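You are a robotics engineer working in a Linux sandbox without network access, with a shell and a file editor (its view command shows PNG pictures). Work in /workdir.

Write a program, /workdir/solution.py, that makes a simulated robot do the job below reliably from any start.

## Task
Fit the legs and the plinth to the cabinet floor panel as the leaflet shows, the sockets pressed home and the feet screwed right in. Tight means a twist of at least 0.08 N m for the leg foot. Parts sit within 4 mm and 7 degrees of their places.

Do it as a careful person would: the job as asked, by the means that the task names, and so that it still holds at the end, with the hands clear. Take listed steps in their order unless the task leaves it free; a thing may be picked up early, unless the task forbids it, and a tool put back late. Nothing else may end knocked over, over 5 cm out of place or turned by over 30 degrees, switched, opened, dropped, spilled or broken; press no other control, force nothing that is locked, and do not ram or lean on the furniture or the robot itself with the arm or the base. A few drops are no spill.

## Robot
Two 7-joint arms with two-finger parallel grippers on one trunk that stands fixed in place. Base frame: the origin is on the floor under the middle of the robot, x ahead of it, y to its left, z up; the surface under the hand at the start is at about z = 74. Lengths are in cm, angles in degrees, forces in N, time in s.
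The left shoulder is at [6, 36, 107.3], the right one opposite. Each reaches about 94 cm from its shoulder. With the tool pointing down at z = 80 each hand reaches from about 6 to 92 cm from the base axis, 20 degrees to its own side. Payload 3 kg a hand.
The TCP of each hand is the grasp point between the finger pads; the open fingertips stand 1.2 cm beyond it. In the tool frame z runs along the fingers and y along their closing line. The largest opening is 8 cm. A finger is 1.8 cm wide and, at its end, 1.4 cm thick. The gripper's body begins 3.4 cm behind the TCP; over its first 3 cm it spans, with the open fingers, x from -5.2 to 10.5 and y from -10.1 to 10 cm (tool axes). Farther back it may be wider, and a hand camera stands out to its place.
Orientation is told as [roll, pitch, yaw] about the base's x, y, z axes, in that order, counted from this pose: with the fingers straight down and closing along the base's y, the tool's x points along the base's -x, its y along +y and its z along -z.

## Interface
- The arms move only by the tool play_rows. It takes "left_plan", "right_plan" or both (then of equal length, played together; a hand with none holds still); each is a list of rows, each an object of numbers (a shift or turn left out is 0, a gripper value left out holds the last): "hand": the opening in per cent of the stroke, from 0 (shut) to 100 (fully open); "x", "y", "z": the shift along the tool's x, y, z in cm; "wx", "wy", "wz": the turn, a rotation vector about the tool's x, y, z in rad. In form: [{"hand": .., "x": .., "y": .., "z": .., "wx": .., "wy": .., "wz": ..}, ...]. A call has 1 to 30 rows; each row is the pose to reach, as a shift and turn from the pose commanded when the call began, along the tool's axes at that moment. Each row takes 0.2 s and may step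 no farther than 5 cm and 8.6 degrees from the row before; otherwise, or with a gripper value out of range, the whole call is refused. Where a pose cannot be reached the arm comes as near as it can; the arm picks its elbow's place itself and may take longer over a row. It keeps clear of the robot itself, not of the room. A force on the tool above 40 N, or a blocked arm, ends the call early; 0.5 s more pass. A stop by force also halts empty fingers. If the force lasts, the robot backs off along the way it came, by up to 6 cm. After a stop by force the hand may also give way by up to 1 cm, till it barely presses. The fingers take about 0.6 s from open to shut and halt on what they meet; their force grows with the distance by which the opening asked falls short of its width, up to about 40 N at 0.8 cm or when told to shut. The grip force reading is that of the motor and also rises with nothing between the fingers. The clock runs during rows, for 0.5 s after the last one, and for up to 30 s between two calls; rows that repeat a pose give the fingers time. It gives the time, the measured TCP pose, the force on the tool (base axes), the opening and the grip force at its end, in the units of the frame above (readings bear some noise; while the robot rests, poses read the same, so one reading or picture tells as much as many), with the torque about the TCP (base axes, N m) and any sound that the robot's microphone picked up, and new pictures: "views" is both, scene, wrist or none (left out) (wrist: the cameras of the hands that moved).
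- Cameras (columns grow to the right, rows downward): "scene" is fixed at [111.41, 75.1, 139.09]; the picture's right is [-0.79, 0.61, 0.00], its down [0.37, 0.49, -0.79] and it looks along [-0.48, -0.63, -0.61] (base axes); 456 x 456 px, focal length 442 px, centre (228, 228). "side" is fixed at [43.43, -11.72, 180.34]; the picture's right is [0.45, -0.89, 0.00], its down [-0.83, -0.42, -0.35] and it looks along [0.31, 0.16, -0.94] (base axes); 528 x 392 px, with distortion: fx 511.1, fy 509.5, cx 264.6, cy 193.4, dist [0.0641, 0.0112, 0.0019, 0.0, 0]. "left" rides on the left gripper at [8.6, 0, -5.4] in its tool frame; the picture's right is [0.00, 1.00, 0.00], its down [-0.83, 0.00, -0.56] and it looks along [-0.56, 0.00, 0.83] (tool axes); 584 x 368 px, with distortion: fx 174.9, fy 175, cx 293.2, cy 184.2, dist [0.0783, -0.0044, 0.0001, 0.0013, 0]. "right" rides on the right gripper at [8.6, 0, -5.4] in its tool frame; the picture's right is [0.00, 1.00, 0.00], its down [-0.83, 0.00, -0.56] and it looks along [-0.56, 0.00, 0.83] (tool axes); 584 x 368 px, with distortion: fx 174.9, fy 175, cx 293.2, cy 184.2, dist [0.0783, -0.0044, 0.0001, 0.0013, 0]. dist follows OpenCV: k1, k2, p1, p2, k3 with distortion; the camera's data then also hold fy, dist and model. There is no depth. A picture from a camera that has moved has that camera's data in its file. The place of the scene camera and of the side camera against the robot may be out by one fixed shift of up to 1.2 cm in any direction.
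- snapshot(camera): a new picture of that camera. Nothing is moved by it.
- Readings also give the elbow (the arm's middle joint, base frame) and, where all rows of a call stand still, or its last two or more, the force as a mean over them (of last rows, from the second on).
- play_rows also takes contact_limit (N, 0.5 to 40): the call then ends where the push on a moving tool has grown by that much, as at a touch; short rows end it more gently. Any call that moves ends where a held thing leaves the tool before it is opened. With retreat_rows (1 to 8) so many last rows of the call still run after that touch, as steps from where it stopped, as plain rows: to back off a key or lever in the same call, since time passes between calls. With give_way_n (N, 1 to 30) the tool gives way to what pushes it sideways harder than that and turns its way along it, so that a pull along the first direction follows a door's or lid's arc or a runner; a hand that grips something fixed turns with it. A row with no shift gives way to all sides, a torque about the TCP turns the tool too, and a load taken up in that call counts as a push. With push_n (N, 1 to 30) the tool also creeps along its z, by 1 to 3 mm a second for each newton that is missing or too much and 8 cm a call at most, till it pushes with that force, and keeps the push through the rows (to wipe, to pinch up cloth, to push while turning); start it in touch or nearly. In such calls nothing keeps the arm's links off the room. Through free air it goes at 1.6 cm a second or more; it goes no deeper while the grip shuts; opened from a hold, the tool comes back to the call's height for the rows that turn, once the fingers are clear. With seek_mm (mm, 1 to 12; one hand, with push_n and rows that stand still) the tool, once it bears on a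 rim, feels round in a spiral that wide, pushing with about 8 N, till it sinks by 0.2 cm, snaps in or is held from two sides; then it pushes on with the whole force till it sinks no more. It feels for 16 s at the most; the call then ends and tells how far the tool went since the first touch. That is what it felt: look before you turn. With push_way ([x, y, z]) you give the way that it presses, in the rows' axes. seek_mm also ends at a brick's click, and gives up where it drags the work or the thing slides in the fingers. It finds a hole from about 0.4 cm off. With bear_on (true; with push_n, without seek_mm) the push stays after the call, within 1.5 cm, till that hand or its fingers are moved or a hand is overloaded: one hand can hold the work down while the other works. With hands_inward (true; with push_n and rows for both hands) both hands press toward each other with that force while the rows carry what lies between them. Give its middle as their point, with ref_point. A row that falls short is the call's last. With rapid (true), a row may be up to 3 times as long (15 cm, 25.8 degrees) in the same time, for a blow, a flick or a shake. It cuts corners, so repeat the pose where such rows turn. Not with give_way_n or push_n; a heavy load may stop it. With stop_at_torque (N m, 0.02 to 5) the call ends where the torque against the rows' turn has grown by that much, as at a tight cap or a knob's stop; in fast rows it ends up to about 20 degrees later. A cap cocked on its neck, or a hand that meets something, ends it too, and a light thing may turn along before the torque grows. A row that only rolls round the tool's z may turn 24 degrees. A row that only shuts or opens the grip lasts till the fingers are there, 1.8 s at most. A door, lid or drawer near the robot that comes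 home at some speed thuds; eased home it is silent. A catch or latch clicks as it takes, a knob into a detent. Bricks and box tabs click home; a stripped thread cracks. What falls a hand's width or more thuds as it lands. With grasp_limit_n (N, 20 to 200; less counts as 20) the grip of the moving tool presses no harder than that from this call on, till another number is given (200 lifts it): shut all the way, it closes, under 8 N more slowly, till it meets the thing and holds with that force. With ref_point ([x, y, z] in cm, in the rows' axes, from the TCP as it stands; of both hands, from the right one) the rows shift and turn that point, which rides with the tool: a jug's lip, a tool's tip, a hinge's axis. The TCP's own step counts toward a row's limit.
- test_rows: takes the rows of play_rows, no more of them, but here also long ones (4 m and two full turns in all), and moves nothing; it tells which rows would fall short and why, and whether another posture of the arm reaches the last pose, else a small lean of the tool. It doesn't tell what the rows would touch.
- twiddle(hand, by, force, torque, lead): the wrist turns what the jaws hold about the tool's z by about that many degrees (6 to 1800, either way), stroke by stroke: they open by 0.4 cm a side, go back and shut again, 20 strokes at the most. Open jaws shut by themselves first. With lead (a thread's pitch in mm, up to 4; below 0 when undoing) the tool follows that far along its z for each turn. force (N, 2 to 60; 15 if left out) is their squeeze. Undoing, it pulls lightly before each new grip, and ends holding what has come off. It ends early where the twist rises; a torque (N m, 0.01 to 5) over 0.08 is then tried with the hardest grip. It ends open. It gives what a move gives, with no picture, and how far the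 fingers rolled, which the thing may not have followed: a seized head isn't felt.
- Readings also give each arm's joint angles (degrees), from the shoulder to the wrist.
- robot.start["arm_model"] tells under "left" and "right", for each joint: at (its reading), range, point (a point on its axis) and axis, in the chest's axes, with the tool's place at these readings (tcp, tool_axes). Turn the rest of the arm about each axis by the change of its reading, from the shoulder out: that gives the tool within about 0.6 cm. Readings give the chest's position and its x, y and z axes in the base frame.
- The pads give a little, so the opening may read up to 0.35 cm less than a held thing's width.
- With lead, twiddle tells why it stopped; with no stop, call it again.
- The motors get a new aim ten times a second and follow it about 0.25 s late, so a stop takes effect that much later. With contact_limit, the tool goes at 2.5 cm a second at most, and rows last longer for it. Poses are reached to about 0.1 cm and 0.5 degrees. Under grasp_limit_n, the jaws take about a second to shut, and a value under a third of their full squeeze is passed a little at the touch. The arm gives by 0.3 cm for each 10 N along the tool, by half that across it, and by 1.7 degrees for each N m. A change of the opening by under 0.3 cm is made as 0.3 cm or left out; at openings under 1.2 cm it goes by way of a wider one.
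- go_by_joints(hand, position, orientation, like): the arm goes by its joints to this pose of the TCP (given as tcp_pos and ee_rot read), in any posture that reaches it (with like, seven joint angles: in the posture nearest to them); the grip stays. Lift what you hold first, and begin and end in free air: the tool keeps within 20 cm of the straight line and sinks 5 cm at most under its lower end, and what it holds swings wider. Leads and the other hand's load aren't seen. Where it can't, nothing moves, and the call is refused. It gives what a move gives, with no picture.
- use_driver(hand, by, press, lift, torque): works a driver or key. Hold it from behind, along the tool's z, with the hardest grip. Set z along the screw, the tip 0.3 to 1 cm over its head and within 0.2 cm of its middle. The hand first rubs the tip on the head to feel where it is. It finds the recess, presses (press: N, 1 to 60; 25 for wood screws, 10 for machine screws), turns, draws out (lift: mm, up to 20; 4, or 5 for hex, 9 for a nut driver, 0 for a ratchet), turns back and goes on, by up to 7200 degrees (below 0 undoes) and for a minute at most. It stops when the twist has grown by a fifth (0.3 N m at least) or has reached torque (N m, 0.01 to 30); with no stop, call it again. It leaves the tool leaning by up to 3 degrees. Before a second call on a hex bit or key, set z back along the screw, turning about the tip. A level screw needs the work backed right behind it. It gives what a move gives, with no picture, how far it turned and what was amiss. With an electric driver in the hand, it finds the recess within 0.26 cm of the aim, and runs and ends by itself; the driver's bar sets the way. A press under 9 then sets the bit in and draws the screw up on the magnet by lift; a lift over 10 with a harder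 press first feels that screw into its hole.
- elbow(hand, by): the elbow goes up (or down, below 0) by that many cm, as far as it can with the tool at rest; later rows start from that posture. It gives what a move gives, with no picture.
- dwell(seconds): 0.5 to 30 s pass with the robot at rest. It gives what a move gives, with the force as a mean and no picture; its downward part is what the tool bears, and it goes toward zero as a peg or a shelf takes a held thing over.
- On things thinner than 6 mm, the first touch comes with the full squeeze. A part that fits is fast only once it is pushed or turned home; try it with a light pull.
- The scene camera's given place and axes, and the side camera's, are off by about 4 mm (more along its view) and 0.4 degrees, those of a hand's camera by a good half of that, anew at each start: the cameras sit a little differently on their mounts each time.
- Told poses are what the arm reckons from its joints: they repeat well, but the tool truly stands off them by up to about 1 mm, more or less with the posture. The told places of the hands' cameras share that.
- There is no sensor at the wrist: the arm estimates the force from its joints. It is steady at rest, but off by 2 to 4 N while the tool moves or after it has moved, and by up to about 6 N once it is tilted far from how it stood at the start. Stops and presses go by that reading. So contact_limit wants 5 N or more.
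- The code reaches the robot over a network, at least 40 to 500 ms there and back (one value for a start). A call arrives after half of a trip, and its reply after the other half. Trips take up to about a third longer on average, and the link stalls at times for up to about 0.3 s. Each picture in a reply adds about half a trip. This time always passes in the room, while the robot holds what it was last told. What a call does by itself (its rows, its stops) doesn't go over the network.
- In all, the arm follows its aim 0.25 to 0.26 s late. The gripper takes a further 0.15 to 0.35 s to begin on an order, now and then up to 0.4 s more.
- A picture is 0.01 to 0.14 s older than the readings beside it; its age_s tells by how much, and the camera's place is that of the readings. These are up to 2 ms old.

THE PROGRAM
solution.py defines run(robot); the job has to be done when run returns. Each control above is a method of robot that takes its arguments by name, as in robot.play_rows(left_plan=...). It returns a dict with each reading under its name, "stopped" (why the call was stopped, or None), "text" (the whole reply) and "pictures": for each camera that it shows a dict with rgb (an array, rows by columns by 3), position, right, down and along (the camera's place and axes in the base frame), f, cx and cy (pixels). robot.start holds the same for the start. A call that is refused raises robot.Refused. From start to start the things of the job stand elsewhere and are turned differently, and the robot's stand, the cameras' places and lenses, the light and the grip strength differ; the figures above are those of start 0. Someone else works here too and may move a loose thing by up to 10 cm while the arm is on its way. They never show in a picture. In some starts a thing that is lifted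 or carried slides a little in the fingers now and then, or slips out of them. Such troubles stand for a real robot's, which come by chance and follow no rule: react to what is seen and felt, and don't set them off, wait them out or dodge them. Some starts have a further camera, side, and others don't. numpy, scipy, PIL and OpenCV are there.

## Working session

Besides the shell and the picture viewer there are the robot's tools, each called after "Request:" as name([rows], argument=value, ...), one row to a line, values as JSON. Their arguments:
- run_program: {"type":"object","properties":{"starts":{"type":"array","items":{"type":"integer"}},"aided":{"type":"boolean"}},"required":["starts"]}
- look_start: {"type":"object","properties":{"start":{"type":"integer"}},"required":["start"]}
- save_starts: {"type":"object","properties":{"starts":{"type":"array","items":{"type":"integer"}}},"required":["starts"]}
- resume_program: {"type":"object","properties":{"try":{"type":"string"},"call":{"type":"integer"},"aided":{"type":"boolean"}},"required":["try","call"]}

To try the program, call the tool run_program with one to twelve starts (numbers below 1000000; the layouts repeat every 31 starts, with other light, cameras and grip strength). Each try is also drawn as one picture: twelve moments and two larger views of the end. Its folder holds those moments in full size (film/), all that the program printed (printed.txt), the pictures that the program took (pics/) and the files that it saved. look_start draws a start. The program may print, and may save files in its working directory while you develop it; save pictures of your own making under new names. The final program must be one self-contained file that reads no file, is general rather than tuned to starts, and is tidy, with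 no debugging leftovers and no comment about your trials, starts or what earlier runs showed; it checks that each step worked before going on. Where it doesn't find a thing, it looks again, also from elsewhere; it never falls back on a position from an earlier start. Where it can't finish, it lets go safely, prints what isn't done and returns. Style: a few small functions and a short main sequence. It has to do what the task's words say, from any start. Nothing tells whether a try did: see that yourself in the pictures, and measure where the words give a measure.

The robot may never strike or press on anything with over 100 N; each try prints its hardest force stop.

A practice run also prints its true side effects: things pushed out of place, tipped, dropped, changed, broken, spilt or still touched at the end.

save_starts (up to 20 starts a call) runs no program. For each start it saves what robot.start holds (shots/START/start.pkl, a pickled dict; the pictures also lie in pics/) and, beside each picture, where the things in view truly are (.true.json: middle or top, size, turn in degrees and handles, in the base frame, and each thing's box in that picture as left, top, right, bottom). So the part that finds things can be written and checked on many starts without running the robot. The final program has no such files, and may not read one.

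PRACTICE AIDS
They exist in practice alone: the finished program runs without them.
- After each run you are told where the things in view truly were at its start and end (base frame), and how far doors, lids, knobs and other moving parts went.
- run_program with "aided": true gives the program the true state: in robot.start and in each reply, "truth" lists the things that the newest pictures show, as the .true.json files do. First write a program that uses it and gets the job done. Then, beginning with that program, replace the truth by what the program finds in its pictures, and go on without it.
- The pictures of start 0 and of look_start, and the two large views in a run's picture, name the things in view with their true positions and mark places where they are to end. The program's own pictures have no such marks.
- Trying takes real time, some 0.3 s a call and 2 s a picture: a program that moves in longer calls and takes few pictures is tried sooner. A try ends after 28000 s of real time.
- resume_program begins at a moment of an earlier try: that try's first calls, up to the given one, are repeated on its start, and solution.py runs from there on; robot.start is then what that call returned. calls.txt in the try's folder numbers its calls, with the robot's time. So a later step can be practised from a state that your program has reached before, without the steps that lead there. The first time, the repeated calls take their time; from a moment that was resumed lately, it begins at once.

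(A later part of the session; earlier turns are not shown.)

```bash
cd /workdir; cat src/a_geometry.py src/b_vision.py
```

```text
"""Fit four legs and a plinth to a cabinet floor panel, in the order of the leaflet.

Lengths are in cm, angles in degrees, forces in N. Poses are 4 x 4 matrices in the base frame.
"""
import contextlib
import functools
import itertools
from collections import Counter, namedtuple

import cv2
import numpy as np
from numpy.linalg import inv, norm
from scipy import ndimage
from scipy.spatial import ConvexHull
from scipy.spatial.transform import Rotation
from scipy.stats import siegelslopes

# ---------------------------------------------------------------- poses

UP = np.array([0.0, 0.0, 1.0])
FINGERS_DOWN = np.diag([-1.0, 1.0, -1.0, 1.0])


def frame(at=(0, 0, 0), yaw=0, pitch=0, roll=0):
    pose = np.eye(4)
    pose[:3, :3] = Rotation.from_euler('ZXY', [yaw, roll, pitch], degrees=True).as_matrix()
    pose[:3, 3] = at
    return pose


def tool(at, yaw=0, tilt=0):
    """A tool pose; with a tilt the fingers point forward, away from the hand's camera."""
    return frame(at, yaw, -tilt) @ FINGERS_DOWN


def shifted(pose, by):
    return frame(by) @ pose


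def raised(pose, by):
    return shifted(pose, by * UP)


def nudged(pose, step, about):
    """The pose after a small shift and turn (six numbers; the turn in rad, about a point)."""
    change = np.eye(4)
    change[:3, :3] = Rotation.from_rotvec(step[3:]).as_matrix()
    change[:3, 3] = step[:3] + about - change[:3, :3] @ about
    return change @ pose


def place(pose, points):
    return points @ pose[:3, :3].T + pose[:3, 3]


def heading(pose):
    return np.degrees(np.arctan2(pose[1, 0], pose[0, 0]))


def lean(pose):
    return np.degrees(np.arccos(np.clip(abs(pose[2, 2]), 0, 1)))


def angle_between(one, other):
    return np.degrees(np.arccos(np.clip(((one * other)[:3, :3].sum() - 1) / 2, -1, 1)))


def wrap(angle, period=360):
    return (angle + period / 2) % period - period / 2


def unit(vectors):
    return vectors / (norm(vectors, axis=-1, keepdims=True) + 1e-12)


# ---------------------------------------------------------------- shapes

class Solid:
    """A convex piece of a shape, with points strung along its edges; a rim is only a line on a top face."""

    def __init__(self, corners, rim=False):
        self.corners, self.rim = np.array(corners, float), rim
        hull = ConvexHull(self.corners)
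        self.planes = np.unique(hull.equations.round(6), axis=0)
        marks = []
        for face, k in np.ndindex(hull.neighbors.shape):
            one, other = hull.equations[[face, hull.neighbors[face, k]], :3]
            if face < hull.neighbors[face, k] and one @ other < 0.9999:
                a, b = self.corners[np.delete(hull.simplices[face], k)]
                count = max(int(norm(b - a) / (0.25 if rim else 0.35)), 1)
                marks += [(a + (b - a) * (i + 0.5) / count, b - a, one, other) for i in range(count)]
        self.points, self.ways, self.one, self.other = np.transpose(marks, (1, 0, 2))

    def outline(self, eye):
        """The edge points on the outline seen from eye, their outward normals, and whether they are a rim's."""
        sight = self.points - eye
        chosen = (sight * self.one).sum(1) * (sight * self.other).sum(1) < 0
        chosen &= not self.rim or unit(sight.mean(0))[2] < -0.15
        normals = unit(np.cross(self.ways[chosen], sight[chosen]))
        outward = np.sign((normals * (self.one + self.other)[chosen]).sum(1))
        return self.points[chosen], normals * outward[:, None], np.full(len(normals), self.rim)

    def entry(self, eye, points):
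        """Where the sight lines to the points enter the solid (1 at the point, inf if never)."""
        slope = (points - eye) @ self.planes[:, :3].T + 1e-12
        cross = -(self.planes[:, :3] @ eye + self.planes[:, 3]) / slope
        first = np.where(slope < 0, cross, 0).max(1)
        return np.where(first < np.where(slope > 0, cross, np.inf).min(1), first, np.inf)

    def depth(self, points):
        """Roughly how far inside the points lie; below zero outside."""
        return -(points @ self.planes[:, :3].T + self.planes[:, 3]).max(-1)


def box(xs, ys, zs, rim=False):
    return Solid(list(itertools.product(xs, ys, zs)), rim)


def rod(radii, zs, y=0, sides=24, rim=False):
    turns = np.arange(sides) * 2 * np.pi / sides
    return Solid([(r * np.cos(a), y + r * np.sin(a), z) for a in turns for r, z in np.broadcast(radii, zs)], rim)


TABLE, PANEL_TOP, TRAY_TOP = 74.0, 75.8, 76.4
SAFE_LEVEL = 91.0  # no part stands higher
PANEL_HALF = (14.6, 13.2)
LEGS = [(7.5, 8.8), (7.5, -8.8), (-9.7, 8.8), (-9.7, -8.8)]  # the first two at the green edge
PEG = 1.6

# Each shape stands as it does when fitted, with its x toward the green edge.
SHAPES = {
    'socket': [box((-2.17, 2.17), (-2.77, 2.77), (0, 0.4)), rod(2.02, (0.4, 2.6)),
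               rod(0.4, (-1.1, 0), y=PEG, sides=8), rod(0.4, (-1.1, 0), y=-PEG, sides=8),
               rod(1.5, (2.59, 2.6), sides=6, rim=True)],
    'tube': [rod(1.48, (0.05, 2.15), sides=6), rod((1.6, 1.6, 1.42), (2.15, 11.4, 11.6))],
    'clip': [rod(2.06, (0, 1.4)), box((1.9, 3.5), (-0.28, 0.28), (0, 1.4)), box((3.5, 3.75), (-1, 1), (0, 1.4)),
             rod(1.64, (1.39, 1.4), sides=32, rim=True), rod(2.06, (1.39, 1.4), rim=True),
             box((2.2, 3.4), (-0.28, 0.28), (1.39, 1.4), rim=True), box((3.5, 3.75), (-1, 1), (1.39, 1.4), rim=True)],
    'foot': [rod(1.0, (0, 2.2), sides=12), rod(2.62, (2.2, 3.5))],
    'plinth': [box((-0.8, 0.8), (-13.2, 13.2), (0, 14.5)),
               box((-1.7, -0.8), (7.3, 10.3), (1.85, 4.5)), box((-1.7, -0.8), (-10.3, -7.3), (1.85, 4.5))],
    'panel': [box((-PANEL_HALF[0], PANEL_HALF[0]), (-PANEL_HALF[1], PANEL_HALF[1]), (TABLE - PANEL_TOP, 0))],
    'spigot': [rod(1.48, (0.05, 2.15), sides=6)],
    'finger': [Solid([(x, y, z) for x in (-1, 1) for z, thick in ((1.3, 1.5), (-3.4, 3)) for y in (0, thick)])],
    'holes': [rod(0.47, (-0.01, 0), y=y, sides=12) for y in (PEG, -PEG)],
}
SIZES = {kind: max(norm(solid.corners, axis=1).max() for solid in shape) + 0.3 for kind, shape in SHAPES.items()}

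# The kinds in the leaflet's order. legs: where they go, in turn; grip: the least and most width between
# the jaws; tips: the fingertips' height on the part; period: the turn after which it fits again; hover: how
# far over its entry it is held for a last look. Heights over the panel: entry, where it meets what takes
# it; release, where the hand lets go; home, where it ends.
Kind = namedtuple('Kind', 'legs grip tips tilts period hover entry release home')
KINDS = {
    'socket': Kind((2, 3, 0, 1), (3.3, 4.4), 0.7, (0, 12, 25, 38), 180, 6, 1.1, 0, 0),
    'tube': Kind((0, 1, 2, 3), (2.8, 3.5), 7.75, (0, 12, 24, 36), 60, 4.5, 2.6, 0.4, 0.4),
    'clip': Kind((1, 0), (5.4, 6.1), 0.25, (0, 8), 360, 5, 12, 7.9, 2.6),
    'foot': Kind((0, 1, 2, 3), (4.8, 5.6), 2.2, (0, 14, 28, 40, 52), 15, 4.5, 12, 11.45, 9.85),
    'plinth': Kind((0,), (1.2, 1.9), 10.7, (0, 5), 360, 4, 4, 0, 0),
}


def over_panel(panel, points):
    return (abs(place(inv(panel), points)[..., :2]) < PANEL_HALF).all(-1)


def seat(kind, leg, height):
    """Where a part goes, in the panel's frame, at a height over the panel."""
    return frame((LEGS[0][0] + 4.72, 0, height) if kind == 'plinth' else (*LEGS[leg], height))
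# ---------------------------------------------------------------- seeing

class Camera:
    """What is learnt about a hand camera: how it sits on its mount, and its white."""

    def __init__(self):
        self.mount = np.eye(4)
        self.white = None


class View:
    """One picture of a hand camera, in balanced colours."""
    CLEAR_ROWS = 228  # the fingers stand below this row

    def __init__(self, picture, camera):
        self.camera = camera
        self.told = np.eye(4)
        self.told[:3] = np.transpose([picture[key] for key in ('right', 'down', 'along', 'position')])
        self.focus = np.array([picture['f'], picture.get('fy', picture['f'])])
        self.centre = np.array([picture['cx'], picture['cy']])
        self.lens = picture.get('dist', np.zeros(5))
        rgb = cv2.GaussianBlur(np.float32(picture['rgb']), (0, 0), 0.7)
        if camera.white is None:
            camera.white = white_of(rgb)
        self.rgb = rgb / camera.white / rgb.mean()
        self.light = self.rgb.mean(2)
        self.blue = self.rgb[..., 2] - self.rgb[..., 0]
        self.cues = np.dstack([self.light, 2 * abs(self.blue)])  # all round is lighter or more coloured than a part

    @property
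    def pose(self):
        return self.told @ self.camera.mount

    @property
    def eye(self):
        return self.pose[:3, 3]

    def project(self, points):
        x, y, z = np.moveaxis(place(inv(self.pose), points), -1, 0)
        x, y = np.clip([x, y] / np.maximum(z, 0.01), -2.2, 2.2)
        k1, k2, p1, p2, k3 = self.lens
        r = x * x + y * y
        bulge = 1 + r * (k1 + r * (k2 + r * k3)) + 2 * (p1 * y + p2 * x)
        return np.stack([x * bulge + p2 * r, y * bulge + p1 * r], -1) * self.focus + self.centre

    def sample(self, image, points, rows=CLEAR_ROWS):
        """The image's values at these points of the room; NaN where they are out of sight."""
        spots = np.float32(self.project(points)).reshape(-1, 2)
        sheet = np.resize(spots, (len(spots) // 256 + 1, 256, 2))
        values = cv2.remap(image[:rows], sheet, None, cv2.INTER_LINEAR, borderValue=(np.nan,) * 4)
        return values.reshape(-1, *image.shape[2:])[:len(spots)].reshape(points.shape[:-1] + image.shape[2:])

    def on_level(self, points, level):
        """Where the sight lines through the points meet a level."""
        sight = points - self.eye
        return self.eye + sight * (level - self.eye[2]) / np.minimum(sight[..., 2:], -1e-3)

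    def passes(self, target, point):
        """How near the sight line to the target comes to a point."""
        sight, offset = target - self.eye, point - self.eye
        return norm(offset - sight * np.clip(offset @ sight / (sight @ sight), 0, 1))

    def clear_of(self, things):
        """An image that is 0 where one of the things shows and 1 elsewhere."""
        image = np.ones_like(self.light)
        for points in (place(pose, solid.points) for kind, pose in things for solid in SHAPES[kind]):
            cv2.fillConvexPoly(image, cv2.convexHull(np.int32(self.project(points))), 0)
        return cv2.erode(image, None)

    def bare(self, points, panel):
        """Whether bare table, tray or panel shows at the points, so that nothing stands there."""
        blue, light = self.sample(self.blue, points), self.sample(self.light, points)
        board = self.sample(self.light, place(panel, np.mgrid[-14:15, -13:14, :1].T.reshape(-1, 3)))
        white = light > 0.8 * np.nanpercentile(np.append(board, [1] * 20), 75)
        white &= over_panel(panel, self.on_level(points, PANEL_TOP))
        return (blue > 0.13 * (light + 0.4)) | (-blue > 0.21 * (light + 0.3)) | white


def white_of(rgb):
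    """The colour cast of a picture, from its bright and nearly grey pixels."""
    pixels = rgb.reshape(-1, 3)
    pixels = pixels[pixels.max(1) < 245]
    pixels = pixels[pixels.min(1) > np.percentile(pixels.min(1), 75)]
    return np.float32(np.median(pixels / pixels.mean(1, keepdims=True), 0) / [1.02, 1.01, 0.97])


def edges(view, kind, pose, reach, others=(), rows=View.CLEAR_ROWS, ground=0):
    """Look for a shape's outline within reach (cm) of where the pose puts it.

    Gives, for each point of the outline in sight: the point, its outward normal, how far out
    the picture's edge lies, the size of a pixel there and the edge's strength.
    """
    eye = place(inv(pose), view.eye)
    points, normals, rims = map(np.concatenate, zip(*(solid.outline(eye) for solid in SHAPES[kind])))
    points, normals = place(pose, points), normals @ pose[:3, :3].T
    free = points[:, 2] > ground - 0.25
    for other, at in ((kind, pose), *others):
        if view.passes(pose[:3, 3], at[:3, 3]) > SIZES[kind] + SIZES[other]:
            continue
        back = inv(at)
        beside = place(back, points + normals * (0.08 if at is pose else 0.25))
        for solid in SHAPES[other]:
            entry = solid.entry(place(back, view.eye), beside)
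            clear = view.eye[2] + np.minimum(entry, 1e3) * (points[:, 2] - view.eye[2]) < ground
            free &= clear | rims & (at is pose or entry > 1)
    points, normals, rims = points[free], normals[free], rims[free]
    pixel = norm(points - view.eye, axis=1) / view.focus[0]
    span = np.maximum(reach, 1.5 * pixel)[:, None] * np.linspace(-1, 1, 15)
    line = points[:, None] + normals[:, None] * span[..., None]
    half = normals[:, None] * pixel[:, None, None] * 0.7
    outer, inner = view.sample(view.cues, np.array([line + half, line - half]), rows)
    rise = norm(np.where(rims[:, None, None] | (outer > inner), outer - inner, 0 * outer * inner), axis=-1)
    seen = ~np.isnan(rise).any(1)
    rise, span = rise[seen], span[seen]
    index = np.arange(len(rise))
    best = np.clip((rise * (1 - 0.3 * np.linspace(-1, 1, 15) ** 2)).argmax(1), 1, 13)
    before, peak, after = (rise[index, best + k] for k in (-1, 0, 1))
    between = np.clip((after - before) / np.maximum(4 * peak - 2 * before - 2 * after, 1e-6), -1, 1)
    offsets = span[index, best] + between * span[:, -1] / 7
    return points[seen], normals[seen], offsets, pixel[seen], np.clip(peak / 0.1, 0, 1)


def slopes(points, normals, about):
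    """How each outline point moves along its normal under a small shift and turn."""
    return np.hstack([normals, np.cross(points - about, normals)])


def trust(offsets, pixel, strength, reach):
    return strength / (1 + (offsets / np.maximum(reach / 3, pixel / 2)) ** 2) ** 2 / (2 * pixel) ** 2


def fit(measure, pose, freedom, pivot=None, reaches=(0.7, 0.7, 0.4, 0.4, 0.2, 0.2), fewest=25):
    """Move a pose till its outline lies on the pictures' edges.

    measure(pose, reach) lists edges; freedom tells how far the pose may be out along (cm) and
    about (degrees) the axes of the pivot. Gives the pose and the share of the outline that is met.
    """
    pivot = frame(pose[:3, 3]) if pivot is None else pivot
    spread = np.kron(np.eye(2), pivot[:3, :3]) * np.r_[freedom[:3], np.radians(freedom[3:])]
    moved = np.zeros(6)
    for reach in reaches:
        points, normals, offsets, pixel, strength = map(np.concatenate, zip(*measure(pose, reach)))
        slope = slopes(points, normals, pivot[:3, 3]) @ spread
        weighted = slope.T * trust(offsets, pixel, strength, reach)
        step = np.linalg.solve(weighted @ slope + np.eye(6), weighted @ offsets - moved)
        moved += step
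        pose = nudged(pose, spread @ step, pivot[:3, 3])
    met = strength * (abs(offsets - slope @ step) < 0.04 + 0.6 * pixel)
    return pose, met.sum() / max(len(met), fewest)


def calibrate(views, panel):
    """Find the panel's pose and how the cameras sit on their mounts from the panel's holes."""
    cameras = list({view.camera: None for view in views})
    for camera in cameras:
        camera.mount = np.eye(4)
    spread = np.r_[2, 2, 0.01, 0, 0, 0.1, np.tile([0.3, 0.3, 0.3, 0.007, 0.007, 0.007], len(cameras))]
    moved = np.zeros(len(spread))
    for reach in (1.4, 1.4, 1, 1, 0.7, 0.7, 0.5, 0.5, 0.3, 0.3, 0.2, 0.2):
        matrix, pull, met = np.eye(len(spread)), -moved, []
        for view, leg in itertools.product(views, LEGS):
            points, normals, offsets, pixel, strength = edges(view, 'holes', panel @ frame((*leg, 0)), reach)
            slope = np.zeros((len(points), len(spread)))
            slope[:, :6] = slopes(points, normals, panel[:3, 3])
            first = 6 + 6 * cameras.index(view.camera)
            slope[:, first:first + 6] = -slopes(points, normals, view.eye) @ np.kron(np.eye(2), view.pose[:3, :3])
            weighted = (slope * spread).T * trust(offsets, pixel, strength, reach) * 4
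            matrix, pull = matrix + weighted @ (slope * spread), pull + weighted @ offsets
            met += list(strength * (abs(offsets) < 0.04 + 0.6 * pixel))
        step = np.linalg.solve(matrix, pull)
        moved += step
        panel_step, *camera_steps = (spread * step).reshape(-1, 6)
        panel = nudged(panel, panel_step, panel[:3, 3])
        for camera, change in zip(cameras, camera_steps):
            camera.mount = camera.mount @ nudged(np.eye(4), change, np.zeros(3))
    return panel, sum(met) / max(len(met), 100)


class Grid:
    """Cells over the bench, at a list of levels."""
    LOW, HIGH = np.array([42.0, -55.0]), np.array([102.0, 70.0])

    def __init__(self, size, levels):
        self.size, self.levels = size, np.array(levels, float)
        xs, ys = (np.arange(low, high, size) for low, high in zip(self.LOW, self.HIGH))
        self.points = np.stack(np.meshgrid(xs, ys, self.levels, indexing='ij'), -1)

    def cells(self, points):
        """The indices of the cells under the points."""
        steps = np.round((points[:, :2] - self.LOW) / self.size).astype(int)
        return tuple(np.clip(steps, 0, np.subtract(self.points.shape[:2], 1)).T)

    def mean(self, values, cells, marks):
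        """For each cell (two indices) the mean of the values at the marks (dx, dy, z) around it."""
        steps = np.round(marks[:, :2] / self.size).astype(int)
        level = abs(marks[:, 2:] - self.levels).argmin(1)
        flat = (cells[:, :1] + steps[:, 0]) * values.shape[1] + cells[:, 1:] + steps[:, 1]
        return values.take(flat * values.shape[2] + level, mode='clip').mean(1)

    def heights(self, things, margin, ground=0):
        """A map of the highest of the things (kind and pose) within a margin of each cell."""
        heights = np.zeros(self.points.shape[:2], np.float32) + np.float32(ground)
        for corners in (place(pose, solid.corners) for kind, pose in things for solid in SHAPES[kind]):
            outline = cv2.convexHull(np.int32((corners[:, 1::-1] - self.LOW[::-1]) / self.size * 16))
            heights = np.maximum(heights, cv2.fillConvexPoly(0 * heights, outline, corners[:, 2].max(), shift=4))
        size = 2 * round(margin / self.size) + 1
        return cv2.dilate(heights, cv2.getStructuringElement(cv2.MORPH_ELLIPSE, (size, size)))


def rectangle_round(outline):
    return np.int32(cv2.boxPoints(cv2.minAreaRect(outline)).round())


def patches(mask, shape_round):
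    """The large patches of a map, each filled out to a convex shape."""
    found = np.uint8(ndimage.binary_opening(mask, np.ones((3, 3))))
    filled = 0 * found
    for outline in cv2.findContours(found, cv2.RETR_EXTERNAL, cv2.CHAIN_APPROX_SIMPLE)[0]:
        if cv2.contourArea(outline) > 200:
            cv2.fillConvexPoly(filled, shape_round(outline), 1)
    return filled > 0


def spot_panel(views):
    """Search the bench for a white board with a green far edge. Gives a rough pose and a score."""
    grid = Grid(0.4, [PANEL_TOP])
    white, green = np.zeros((2, *grid.points.shape[:3]))
    for view in views:
        red, mid, blue = np.moveaxis(view.rgb, 2, 0)
        plain = (view.rgb.min(2) > 1) & (abs(view.blue) < 0.15 * view.light)
        white = np.fmax(white, view.sample(np.float32(plain), grid.points))
        green = np.fmax(green, view.sample(np.clip((mid - np.maximum(red, blue)) * 8, 0, 1), grid.points))
    along = np.linspace(-0.9, 0.9, 12)

    def outline(margin):
        x, y = np.add(PANEL_HALF, margin)
        return [(-x, y * t, 0) for t in along] + [(x * t, side * y, 0) for t in along for side in (1, -1)]
    stripe = [(PANEL_HALF[0] - 0.4, PANEL_HALF[1] * t, 0) for t in along]
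    cells = np.argwhere(ndimage.uniform_filter(white[..., 0], 51) > 0.5)
    best = (np.eye(4), 0)
    for yaw in range(-40, 41) if len(cells) else ():
        inner, outer, edge = (place(frame(yaw=yaw), np.array(m)) for m in (outline(-0.5), outline(0.7), stripe))
        score = grid.mean(white, cells, inner) - grid.mean(white, cells, outer) + grid.mean(green, cells, edge)
        if score.max() / 2 > best[1]:
            best = frame(grid.points[(*cells[score.argmax()], 0)], yaw), score.max() / 2
    return best


def carve(views, panel, floor, known, grid):
    """1 in the cells where something new stands, 0 where a picture sees past to bare ground, else a half.

    floor is a map of the surfaces that parts can lie on, inf elsewhere. Only pictures count in
    which such a surface, and no known thing, lies in line with the cell.
    """
    filled, clear = np.zeros(grid.points.shape[:3], np.float32), [view.clear_of(known) for view in views]
    for row, points in zip(np.array_split(filled, 8), np.array_split(grid.points, 8)):
        points = points.reshape(-1, 3)
        left, sightings = np.flatnonzero(points[:, 2] > floor[grid.cells(points)]), np.zeros(len(points))
        for view, mask in zip(views, clear):
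            backed = floor[grid.cells(view.on_level(points[left], TABLE))] < np.inf
            sightings[left] += backed & (view.sample(mask, points[left]) > 0.9)
            left = left[~view.bare(points[left], panel)]
        row.flat[left] = np.where(sightings[left] > 1, 1, 0.5)
    return filled


def corners_of(kind, pose):
    return place(pose, np.vstack([solid.corners for solid in SHAPES[kind]]))


def points_of(kind):
    return np.vstack([solid.points for solid in SHAPES[kind]])


def middle(kind, pose):
    corners = corners_of(kind, np.eye(4))
    return place(pose, (corners.min(0) + corners.max(0)) / 2)


def resting(kind, ground, pitch=0, spin=0):
    """The pose of a part that rests on the ground, turned over so far, its middle over the origin."""
    pose = frame(pitch=pitch) @ frame(yaw=spin)
    return shifted(pose, [*-middle(kind, pose)[:2], ground - corners_of(kind, pose)[:, 2].min()])


def ground_under(kind, pose):
    """The level that hides what is below it of a part: pegs, spigots and studs stand in holes."""
    return min(pose[2, 3] + 2.1 * (kind in ('tube', 'foot')), TRAY_TOP) if pose[2, 2] > 0.99 else TABLE


# The ways a loose part can lie: its kind, its pose at heading 0, the headings that look different,
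# and how far it may be off that pose.
FIXED, LEVEL = (0.1, 0.1, 0.3, 0.1, 0.1, 2), (1, 1, 0.03, 0.3, 0.3, 15)
SWIVEL, UPRIGHT, ANYHOW = (0.1, 0.1, 0.2, 0.1, 0.1, 8), (1, 1, 1, 0.3, 0.3, 20), (1, 1, 1, 20, 20, 20)
LAID_OUT = [
    ('socket', frame(TRAY_TOP * UP), range(0, 180, 15), LEVEL),
    ('tube', frame((TRAY_TOP - 2.02) * UP), [0], LEVEL),
    ('foot', frame((TRAY_TOP - 2.02) * UP), [0], LEVEL),
    ('foot', resting('foot', TABLE, 55), range(0, 360, 20), LEVEL),
    ('clip', resting('clip', TRAY_TOP), range(0, 360, 15), LEVEL),
    ('plinth', frame(TRAY_TOP * UP), range(0, 180, 3), LEVEL),
]
FALLS = {  # how far a fallen part may have tipped over, and how it may be spun about its own axis
    'socket': ((5, 30, 55, 85, 115, 150, 175), (0, 45, 90, 135)),
    'tube': ((0, 20, 70, 90, 110), [0]),
    'foot': ((0, 30, 55, 90, 125, 150, 180), [0]),
    'clip': ((0, 30), (0, 90, 180, 270)),
    'plinth': ((), ()),
}
FALLEN = [(kind, resting(kind, ground, pitch, spin), range(0, 360, 10 if kind == 'tube' else 30),
           ANYHOW if pitch else UPRIGHT)
          for kind, ways in FALLS.items() for ground, pitch, spin in itertools.product((TABLE, 75.4, TRAY_TOP), *ways)]
LEVELS = [74.7, 75.3, 76.0, 76.7, 77.5, 78.5, 79.3, 80.2, 82.5, 85.2, 89]


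def stencil(kind, pose):
    """Points inside a part that lies so, and points of the free space round it."""
    span, gap = (17, 2.2) if kind == 'plinth' else (7.5, 0.5)
    flat = np.arange(-span, span, 0.3)
    points = np.stack(np.meshgrid(flat, flat, LEVELS, indexing='ij'), -1)
    own = place(inv(pose), points)
    inside = np.max([solid.depth(own) for solid in SHAPES[kind]], 0) > 0.05
    inside &= points[..., 2] > (78 if kind == 'plinth' else ground_under(kind, pose))  # a plinth mirrors the tray
    shaded = np.maximum.accumulate(inside[..., ::-1], 2)[..., ::-1]
    away = ndimage.distance_transform_edt(~shaded, (0.3, 0.3, 9))
    if kind == 'clip':
        inside &= norm(own[..., :2], axis=-1) > 1.6
    round_it = (away > gap) & (away < gap + 0.6) & inside.any((0, 1))
    return [marks[np.linspace(0, len(marks) - 1, 101).astype(int)] for marks in (points[inside], points[round_it])]


def guesses(filled, grid, stances, known):
    """Score, kind, pose and freedom where the filled cells look like a part, the best few of each stance."""
    low = filled[..., 3:7].mean(2)
    lumps = ndimage.uniform_filter(np.max([low, filled[..., 7], filled[..., :2].mean(2) / 2], 0), 11) > 0.1
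    cells = np.argwhere(lumps & (grid.heights(known, 0.9) == 0))
    for kind, stance, yaws, freedom in stances if len(cells) else ():
        inner, outer = stencil(kind, stance)
        scores = np.array([2 * grid.mean(filled, cells, place(frame(yaw=yaw), inner)) - 1
                           - grid.mean(filled, cells, place(frame(yaw=yaw), outer)) for yaw in yaws])
        for _ in range(7):
            turn, cell = np.unravel_index(scores.argmax(), scores.shape)
            if scores[turn, cell] < 0.2:
                break
            spot = frame([*grid.points[(*cells[cell], 0)][:2], 0], yaws[turn])
            yield scores[turn, cell], kind, spot @ stance, freedom
            scores[:, norm(cells - cells[cell], axis=1) * grid.size < 3] = 0


def fit_part(views, kind, pose, others, freedom):
    """Refine a part's pose in the nearest pictures that show it. Gives the pose and its quality."""
    centre = middle(kind, pose)
    views = sorted(views, key=lambda view: (np.isnan(view.sample(view.light, centre)), norm(view.eye - centre)))[:6]

    def measure(at, reach):
        return [edges(view, kind, at, reach, others, ground=ground_under(kind, at)) for view in views]
    if kind == 'plinth' or freedom == ANYHOW:
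        pose = fit(measure, pose, freedom, frame(centre), reaches=(1.5, 1.5, 1, 1))[0]
    if kind == 'plinth':
        pose = max((pose, pose @ frame(yaw=180)), key=lambda at: channel_shine(views, at))
    return fit(measure, pose, freedom, frame(centre))


def channel_shine(views, plinth):
    """How much brighter the plinth is where its metal channels should be than above them."""
    lips = np.array([(-1.7, side * y, z) for side in (1, -1) for y in (7.8, 9.8) for z in (2.7, 3.7)])
    shine = [view.sample(view.light, place(plinth, lips)) - view.sample(view.light, place(plinth, lips + (0.9, 0, 3.5)))
             for view in views if place(inv(plinth), view.eye)[0] < -6]
    return np.nansum(shine) / (np.isfinite(shine).sum() + 1)


def plinth_top(view):
    """Two points on the middle line of a held plinth's top face, ranged by how wide that looks."""
    rights, downs = np.arange(0.05, 0.7, 0.002), np.linspace(-0.28, 0.22, 40)
    rays = np.stack(np.broadcast_arrays(rights, downs[:, None], 1), -1)
    widths = 0
    for side in (1, -1):
        cues = view.sample(view.cues, place(view.pose, rays * (side, 1, 1)), rows=330)
        rise = norm(ndimage.gaussian_filter1d(cues, 2, axis=1, order=1), axis=-1)
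        peaks = (rise > 0.005 + 4 * np.median(rise[:, :30])) & (rise > np.roll(rise, -1, 1))
        widths += np.polyval(siegelslopes(rights[peaks.argmax(1)], downs), downs[[0, -1]])
    return place(view.pose, np.c_[(0, 0), downs[[0, -1]], (1, 1)] * 1.6 / widths[:, None])


def best_fit(views, kind, pose, others, freedom):
    """Fit a part and, while the fit is not good, try again with it turned or shifted."""
    yaws = {'socket': (13, -13, 26, -26, 60, -60), 'clip': range(15, 360, 15), 'plinth': ()}.get(kind, (13, -13))
    steps = [(0, 1.5, 0), (0, -1.5, 0)] if kind == 'plinth' else np.kron(np.eye(3)[:2], [[0.4], [-0.4]])
    best = fit_part(views, kind, pose, others, freedom)
    for changes in ([frame(yaw=yaw) for yaw in yaws], [frame(step) for step in steps]):
        for start in [best[0] @ change for change in changes]:
            if 0.2 < best[1] < 0.85:
                other = fit_part(views, kind, start, others, freedom)
                best = other if other[1] > best[1] + 0.02 else best
    return best


def any_way_round(views, kind, pose, others):
    """Unless a part's pose fits well, fit it afresh from all the ways it could lie there."""
    own = frame(-middle(kind, np.eye(4)))
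    starts = [frame(middle(kind, pose) + rise * UP, yaw, pitch) @ frame(yaw=spin) @ own
              for rise, yaw, pitch, spin in itertools.product((0, 0.9), range(0, 360, 30), *FALLS[kind])]
    quality = fit_part(views, kind, pose, others, FIXED)[1]
    fits = [fit_part(views, kind, start, others, ANYHOW) for start in starts if quality < 0.8]
    return max([(pose, quality + 0.05), *fits], key=lambda found: found[1])[0]


def find_parts(views, panel, floor, stances, known, least=0.5):
    """Find the parts, as kind and pose, that are lacking among the known ones."""
    grid = Grid(0.3, LEVELS)
    filled, found = carve(views, panel, floor, known, grid), []

    def lacking(kind):
        return sum(other[0] == kind for other in known + found) < len(KINDS[kind].legs)

    def apart(kind, pose):
        return all(norm((middle(kind, pose) - middle(*other[:2]))[:2]) > 3 for other in known + found)
    for refine in (fit_part, best_fit):
        others = [thing[:2] for thing in known + found]
        likely = guesses(filled, grid, [stance for stance in stances if lacking(stance[0])], others)
        tried = [(score, kind, *refine(views, kind, pose, others, freedom), freedom)
                 for score, kind, pose, freedom in sorted(likely, key=lambda guess: -guess[0])[:40]]
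        for _, kind, pose, quality, freedom in sorted(tried, key=lambda guess: -guess[3] - guess[0] / 2):
            if quality > least and lacking(kind) and apart(kind, pose):
                found.append((kind, pose, freedom))
    return [(kind, best_fit(views, kind, pose, known + [other[:2] for other in found if other[1] is not pose], freedom)[0])
            for kind, pose, freedom in found]
```

```bash
cd /workdir; cat src/c_arm.py src/e_plan.py
```

```text
# ---------------------------------------------------------------- moving

class Upset(Exception):
    """A step did not go as it should."""


class Stuck(Exception):
    """A step cannot be done, and trying again will not help."""


class Arm:
    """One arm, moved to poses of the base frame."""
    STRETCH, HAND_LENGTH, WRIST_OFFSET, STIFFNESS = 71.9, 20.7, 8.8, 24
    JOINT = np.array([(x, y, np.hypot(x, y) ** 2 / 15 - 7.5) for x in range(-6, 7, 3) for y in range(-6, 7, 3)])

    def __init__(self, robot, name):
        self.robot, self.name = robot, name
        self.side = 1 if name == 'left' else -1
        self.shoulder = np.add(robot.start['chest position'], robot.start['arm_model'][name]['point'][0])
        self.rest = tool((56, 8 + 61 * self.side, 104))
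        self.camera = Camera()
        self.load, self.held = None, None  # the part in the jaws, and its pose in the tool's frame
        self.widths = (0, 0)  # between which the jaws stand while they hold it
        self.sounds = ''
        self.goal, self.mishaps = self.rest, []  # where the hand was last sent, and where steps went wrong
        self.note(robot.start)

    def note(self, reply):
        """Take in the readings of a reply."""
        self.reply = reply
        self.pose = frame(reply[f'{self.name}_tcp_pos'])
        self.pose[:3, :3] = Rotation.from_euler('xyz', reply[f'{self.name}_ee_rot'], degrees=True).as_matrix()
        self.pose = self.pose @ FINGERS_DOWN
        self.width = reply[f'{self.name}_gripper_width']
        self.force = np.array(reply[f'{self.name}_ft_force'])
        self.wound = abs(reply[f'{self.name}_joint angles'][2]) > 75  # the elbow has drifted far aside
        self.sounds += str(reply.get('heard', ''))

    def bearing(self, at):
        return np.degrees(np.arctan2(*(at - self.shoulder)[1::-1]))

    def wrist(self, pose):
        """The middle of the wrist joint, which stands off the tool's axis toward the shoulder."""
        behind, along = place(pose, -self.HAND_LENGTH * UP), pose[:3, 2]
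        back = self.shoulder - behind
        return behind + self.WRIST_OFFSET * unit(back - back @ along * along)

    def slack(self, pose):
        """How much farther the arm could stretch at this pose."""
        return self.STRETCH - norm(self.wrist(pose) - self.shoulder)

    def bulk(self, pose, points):
        """Where points that ride with the tool are at a pose, and points under the wrist joint and its fork."""
        wrist = self.wrist(pose)
        fork = wrist + 9.5 * unit(np.cross(pose[:3, 2], wrist - pose[:3, 3]))
        return np.vstack([place(pose, points), wrist + self.JOINT, fork + 0.7 * self.JOINT])

    def leant(self, pose):
        """The pose, with the wrist leant back toward the shoulder if it is out of reach."""
        back = np.radians(2) * unit(np.cross(UP, self.shoulder - pose[:3, 3]))
        for _ in range(15):
            if self.slack(pose) < 0.3:
                pose = nudged(pose, np.r_[0, 0, 0, back], pose[:3, 3])
        return pose

    def split(self, pose):
        """A pose as place, lean (a rotation vector) and the wrist's roll from its mid-range."""
        swing = unit(np.cross(-UP, pose[:3, 2])) * np.degrees(np.arccos(np.clip(-pose[2, 2], -1, 1)))
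        level = Rotation.from_rotvec(-swing, degrees=True).as_matrix() @ (pose @ FINGERS_DOWN)[:3, :3]
        return np.r_[pose[:3, 3], swing[:2], wrap(heading(level) - self.bearing(pose[:3, 3]) + 45 * self.side)]

    def join(self, six):
        pose = tool(six[:3], six[5] + self.bearing(six[:3]) - 45 * self.side)
        return nudged(pose, np.radians([0, 0, 0, six[3], six[4], 0]), six[:3])

    def way(self, start, goals, step=4.5):
        """Poses from the start through the goals, in steps short enough for a row."""
        poses = []
        for a, b in itertools.pairwise(map(self.split, [start, *goals])):
            count, excess = norm((b - a)[:3]) / step, np.inf
            while excess > 1:
                stretch = [self.join(six) for six in np.linspace(a, b, int(count) + 2)]
                excess = max(angle_between(*pair) for pair in itertools.pairwise(stretch)) / 7.5
                count = (int(count) + 1) * excess
            poses += stretch[1:]
        return poses

    def rows(self, poses, width=None):
        rows = []
        for pose in poses:
            change = inv(self.pose) @ pose
            numbers = np.r_[change[:3, 3], Rotation.from_matrix(change[:3, :3]).as_rotvec()]
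            rows.append(dict(zip(('x', 'y', 'z', 'wx', 'wy', 'wz'), numbers.tolist())))
            if width is not None:
                rows[-1]['hand'] = min(100.0, width / 0.08)
        return {f'{self.name}_plan': rows}

    def play(self, poses, width=None, **options):
        """Play one call of rows; false if it ended early."""
        self.note(self.robot.play_rows(**self.rows(poses, width), **options))
        return not self.reply['stopped'] and not any('out of reach' in key for key in self.reply)

    def go(self, *goals, step=4.5, **options):
        poses, self.goal = self.way(self.pose, goals, step), goals[-1]
        return all(self.play(poses[i:i + 20], **options) for i in range(0, len(poses), 20))

    def must_go(self, *goals, **options):
        if not self.go(*goals, **options):
            why = str(self.reply['stopped'] or 'out of reach').split(';')[0]
            raise Upset(f'the {self.name} hand did not get there: {why}')

    def unwind(self):
        """At the resting place, bring the elbow back over the line from shoulder to hand."""
        self.note(self.robot.go_by_joints(hand=self.name, position=self.rest[:3, 3].tolist(), orientation=[0, 0, 0],
                                          like=[-25, 10, 0, 120, 0, 55, -25]))

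    def over(self, pose):
        return self.pose[2, 3] - pose[2, 3]

    def lower(self, goal):
        """Go down slowly till something is touched twice at one height; gives how far short that is."""
        for _ in range(6):
            before = self.pose
            if self.go(goal, step=0.4, contact_limit=8) or self.over(before) > -0.12:
                break
        return self.over(goal)

    def press(self, force, poses=(), **options):
        """Bear straight down with a force, standing still or while going through the poses."""
        self.play(poses or [self.pose] * 10, push_n=force, push_way=(-self.pose[2, :3]).tolist(), **options)

    def ease(self):
        """Take the push off the tool."""
        for _ in range(2):
            if self.force[2] > 4:
                self.go(raised(self.pose, self.force[2] / self.STIFFNESS))

    def holds(self):
        return self.widths[0] < self.width < self.widths[1]

    def grip(self, width):
        self.play([self.pose] * 2, width)

    def screw(self):
        """Turn a foot in by some strokes; true once it is tight."""
        self.note(self.robot.twiddle(hand=self.name, by=900, force=15, lead=4, torque=0.2))
        return 'torque asked' in str(self.reply['stopped'])

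    def look(self):
        return View(self.robot.snapshot(camera=self.name)['pictures'][self.name], self.camera)

    def fingers(self):
        return [('finger', self.pose @ frame(yaw=yaw) @ frame((0, self.width / 2, 0))) for yaw in (0, 180)]


def hand_points(opening):
    """Points on the fingers, the gripper's body, its camera and the wrist, in the tool's frame."""
    fingers = [(x, side * (opening / 2 + out * (1.4 + 0.33 * (1.2 - z))), z) for x in (-0.9, 0, 0.9)
               for side in (1, -1) for out in (0, 0.5, 1) for z in (1.2, 0, -1.2, -2.4)]
    body = [(side * x, y, z) for x, z in ((0.7, -3.4), (2.2, -3.4), (2.7, -6.5), (3.2, -10))
            for side in (1, -1) for y in np.linspace(-10.3, 10.3, 15)]
    profile = (-5.2, -8.5), (-5.2, -4), (-3.7, -4), (4, -7), (5.5, -6.3), (7, -4.8), (8.9, -3.5), (10.5, -5.6), (9, -7.5)
    camera = [(x, y, z) for x, z in profile for y in (-1.8, 0, 1.8)]
    wrist = [(r * np.cos(a) - off, r * np.sin(a) + off, z) for a in np.arange(0, 6.2, 0.3)
             for r, off, z in ((4.8, 0, -10.5), (4, 3.4, -11.5), (7, 0, -17), (7, 0, -22), (7, 0, -26))]
    return np.array(fingers + body + camera + wrist)
# ---------------------------------------------------------------- planning

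HOVER = 6  # height over a grip from which the hand takes a look
ROOM = 1.1  # how much wider than a part the jaws open
TUBE_GRIP = 9.3 * UP  # where a lying tube is taken to stand it up
Move = namedtuple('Move', 'cost arm part grasp leg')


def grasps(kind):
    """The ways to hold a part for fitting: tool poses in its frame, each with what speaks against it."""
    spec = KINDS[kind]
    yaws = {'clip': (90, -90), 'plinth': (90, -90), 'socket': range(0, 360, 30)}.get(kind, range(0, 360, 15))
    spots = {'clip': [(0.86, 0)], 'plinth': [(0, 0), (0, 2), (0, 4)]}.get(kind, [(0, 0)])
    backs = {'socket': (0, 0.4, 0.8), 'foot': (0, 0.4, 0.8), 'clip': (0, 0.3)}.get(kind, [0])
    for tilt in sorted({sign * tilt for tilt in spec.tilts for sign in (1, -1)}):
        height = spec.tips + 1.2 * np.cos(np.radians(tilt)) + 0.9 * abs(np.sin(np.radians(tilt)))
        for yaw, (x, y), back in itertools.product(yaws, spots, backs):
            on_corners = kind == 'socket' and yaw % 60 > 0
            yield tool((x, y, height), yaw, tilt) @ frame(-back * UP), y / 3 + on_corners + 4 * back


def pinches(part):
    """The ways to merely pick a part up as it lies: tool poses in its frame, their cost and their width."""
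    points = points_of(part.kind)
    spots = [TUBE_GRIP, 6 * UP, 3 * UP, UP] if part.kind == 'tube' else [points.mean(0)]
    for spot, yaw, tilt, back in itertools.product(spots, range(0, 360, 10), range(-50, 51, 10), np.arange(0, 3, 0.5)):
        grasp = inv(part.pose) @ tool(place(part.pose, spot), yaw, tilt) @ frame(-back * UP)
        _, across, along = place(inv(grasp), points).T
        line, width = abs(grasp[:3, 1]), 2 * abs(across).max()
        askew = line[2] + line[:2].min() * (part.kind in ('socket', 'clip'))
        if -3.2 < along.min() < 0.5 and width < (4.6 if part.kind == 'tube' else 7.4):
            yield grasp, 15 * askew + 4 * max(back, back ** 2), np.ceil(2 * width) / 2


def pokes(way):
    """Poses of the shut hand that push one way along y with the fingertips at the origin; each with its cost."""
    for skew, tilt, aside, side in itertools.product(range(-45, 46, 9), (24, 30, 36), (-0.8, 0, 0.8), (1, -1)):
        pose = tool((0, 0, 0), 90 * way * side + skew, side * tilt) @ frame((0.9 * side, aside, -1.2))
        yield pose, abs(skew) / 30 + abs(aside)


def rater(bench, arm, width, rise, without):
    """A function that tells how awkward a pose of the hand is: inf if out of reach or obstructed."""
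    points, near, far = hand_points(width + ROOM), bench.heights(0.3, *without), bench.heights(1.8, *without)

    def rate(pose):
        bulk = arm.bulk(pose, points)
        if pose[2, 2] > -np.cos(np.radians(55)) or bench.clearance(near, bulk) < 0.05:
            return np.inf
        slack, roll = min(arm.slack(pose), arm.slack(raised(pose, rise))), arm.split(pose)[5]
        if slack < 0.1 or abs(roll) > 161:
            return np.inf
        strain = max(1.5 - slack, 0) + max(abs(roll) - 145, 0) / 10 + 5 * (lean(pose) > 33 and abs(roll) > 90)
        failed = sum(norm((pose - bad)[:2, 3]) < 5 and angle_between(pose, bad) < 25 for bad in arm.mishaps)
        return ((lean(pose) / 20) ** 2 + ((roll - 45 * arm.side) / 150) ** 2 + strain + 3 * failed
                + (bench.clearance(far, bulk) < 0))
    return rate


def seat_rater(bench, arm, kind, leg, *gone):
    """A function that gives, for a grasp, the cost and the turn of the best way onto a leg."""
    spec = KINDS[kind]
    below = [part for part in bench.parts if part.leg == leg and kind != 'plinth']
    rate = rater(bench, arm, spec.grip[1], spec.entry - spec.release + spec.hover, [*below, *gone])
    seats = {turn: bench.panel @ seat(kind, leg, spec.release) @ frame(yaw=turn) for turn in range(0, 360, spec.period)}
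    known = {}

    def cost(pose):
        key = pose.round(2).tobytes()
        return known[key] if key in known else known.setdefault(key, rate(pose))
    return lambda grasp: min((cost(at @ grasp), turn) for turn, at in seats.items())


def direct_move(bench, kind, leg, sources, *gone):
    """The easiest way for one arm to bring one of the sources to a leg."""
    moves, options = [Move(np.inf, None, None, None, leg)], list(grasps(kind))
    for arm in bench.arms:
        at_seat = seat_rater(bench, arm, kind, leg, *gone)
        for part in sources:
            below = [other for other in bench.parts if other.leg == part.leg and other.leg is not None]
            rate, pose = rater(bench, arm, KINDS[kind].grip[1], HOVER, [part, *below, *gone]), bench.where(part)
            costs = ((grasp, cost + rate(pose @ grasp)) for grasp, cost in options)
            moves += [Move(cost + at_seat(grasp)[0], arm, part, grasp, leg) for grasp, cost in costs if cost < np.inf]
    return min(moves, key=lambda move: move.cost)


def next_move(bench, kind):
    """The next move toward filling a leg: straight there, or first onto a later leg for the other arm."""
    leg, *stops = bench.vacant(kind)
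    relay, loose = kind in ('tube', 'foot'), bench.loose(kind)
    waiting = [part for part in bench.parts if part.kind == kind and part.leg is not None and part.leg > leg]
    best = direct_move(bench, kind, leg, loose + waiting * relay)
    for stop in stops if relay and best.cost > 2.5 else ():
        first = direct_move(bench, kind, stop, loose)
        stand_in = Part(kind, seat(kind, stop, KINDS[kind].release), stop)
        cost = first.cost + direct_move(bench, kind, leg, [stand_in]).cost + 2
        best = min(best, first._replace(cost=cost), key=lambda move: move.cost)
    return best


def set_down_spots(bench, part):
    """Free spots for a part, each with the cost of going on from there. On the panel it is in the way."""
    def onward(spot):
        stand_in = Part(part.kind, frame(spot, heading(bench.panel)))
        return min(direct_move(bench, part.kind, bench.vacant(part.kind)[0], [stand_in], part).cost, 9)
    return [(spot, onward(spot) + 4 * over_panel(bench.panel, spot)) for spot in bench.free_spots(part)]


def landing(part, grasp, spots, rate):
    """The cost and the pose of the best way to set a held part down, as upright as may be.

    A tube is either stood up or laid flat, turned so that it can be stood up the next time.
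    """
    def later(pose):
        if part.kind == 'tube' and pose[2, 2] < 0.7:
            return rate(tool(place(pose, TUBE_GRIP), heading(pose @ frame(pitch=-90)), -42))
        return abs(heading(pose)) / 45 if part.kind == 'clip' else 2 * pose[0, 2]
    options, upright = [(np.inf, None)], np.degrees(np.arctan2(-grasp[2, 0], -grasp[2, 2]))
    for tilt in (upright, upright + 90, upright - 90) if part.kind == 'tube' else range(-50, 51, 10):
        lying = tool((0, 0, 0), 0, tilt) @ inv(grasp)
        lying = shifted(lying, [*-middle(part.kind, lying)[:2], -corners_of(part.kind, lying)[:, 2].min()])
        over = np.degrees(np.arccos(np.clip(lying[2, 2], -1, 1)))
        for (spot, onward), yaw in itertools.product(spots, range(0, 360, 30)):
            pose = frame(spot, yaw) @ lying
            options.append((rate(pose @ grasp) + (over / 15) ** 2 + later(pose) + onward, pose))
    return min(options, key=lambda option: option[0])


def turning_move(bench, part, *gone):
    """The best way to pinch a part that lies badly and to set it down better, if there is one."""
    moves, spots = [], set_down_spots(bench, part)
    for arm in bench.arms:
        rate = functools.cache(functools.partial(rater, bench, arm, rise=HOVER, without=[part, *gone]))
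        options = [(cost + rate(width)(part.pose @ grasp), grasp, width) for grasp, cost, width in pinches(part)]
        for cost, grasp, width in sorted(options, key=lambda option: option[0])[:100]:
            if cost < np.inf:
                more, pose = landing(part, grasp, spots, rate(width))
                moves.append((cost + more, arm, grasp, (0.5, width), pose))
    cost, *move = min(moves, key=lambda move: move[0], default=[np.inf])
    return move if cost < np.inf else None


def upright_grasp(bench, part, options):
    """The arm and the grasp, out of the options, that suit a part on a leg best."""
    rated = []
    for arm in bench.arms:
        rate = rater(bench, arm, KINDS[part.kind].grip[1], 4, [other for other in bench.parts if other.leg == part.leg])
        for grasp in options:
            pose = bench.where(part) @ grasp
            rated.append((rate(pose) + abs(arm.split(pose)[5]) / 60, arm, grasp))
    cost, arm, grasp = min(rated, key=lambda option: option[0])
    if cost == np.inf:
        raise Upset(f'no hand gets at a fitted {part.kind}')
    return arm, grasp


def poking_move(bench, clip, turn):
    """The arm and the poses that push a fitted clip's tab round by a turn, if any hand gets at it."""
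    moves, way = [], np.sign(turn)
    tab_end = np.array([3.62, -way, 0.8])
    arc = [bench.where(clip) @ frame(place(frame(yaw=yaw), tab_end)) for yaw in np.linspace(-10 * way, turn, 4)]
    for arm in bench.arms:
        rate = rater(bench, arm, -ROOM, 3, [clip])
        moves += [(cost + max(rate(at @ poke) for at in arc), arm, [at @ poke for at in arc])
                  for poke, cost in pokes(way)]
    cost, *move = min(moves, key=lambda move: move[0])
    return move if cost < 9 else None


def pull_needed(bench):
    """The shift toward the robot that the panel needs for upright hands to reach all of the work."""
    spots = [seat('foot', leg, 21) for leg in range(4)] + [seat('plinth', 0, 18)]

    def slack(pull):
        poses = [shifted(bench.panel, (-pull, 0, 0)) @ spot @ FINGERS_DOWN for spot in spots]
        return min(max(arm.slack(pose) for arm in bench.arms) for pose in poses)
    return -next((pull for pull in np.arange(0, 15, 0.25) if slack(pull) > (1.5 if pull < 4.5 else 0.8)), 0), 0, 0


def free_shift(bench, by):
    """As much of a shift as keeps the panel clear of other things and its legs over the table."""
    loose = [(part.kind, part.pose) for part in bench.parts if part.leg is None]
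    heights, rim = bench.MAP.heights(loose, 0.3, bench.ground), points_of('panel')
    leading = rim[rim @ bench.panel[:3, :3].T @ unit(np.array(by)) > 11]

    def free(shift):
        panel = shifted(bench.panel, shift)
        borne = bench.table[bench.MAP.cells(place(panel, np.array([(LEGS[2][0] - 1, 0, 0)])))].all()
        return borne and bench.clearance(heights, place(panel, leading)) > -0.1
    return max(itertools.takewhile(free, np.linspace((0, 0, 0), by, 19)), key=norm, default=np.zeros(3))


def room_needed(bench, part):
    """The shift that takes the panel away from a part wedged beside or behind it."""
    own = place(inv(bench.panel), middle(part.kind, part.pose))[:2]
    gaps = abs(own) - PANEL_HALF
    axis = gaps.argmax()
    wedged = -0.5 < gaps.max() < 4.2 and gaps.min() < 2 and (axis == 1 or own[0] > 0)
    return free_shift(bench, -4.5 * np.sign(own[axis]) * bench.panel[:3, axis]) if wedged else np.zeros(3)
```

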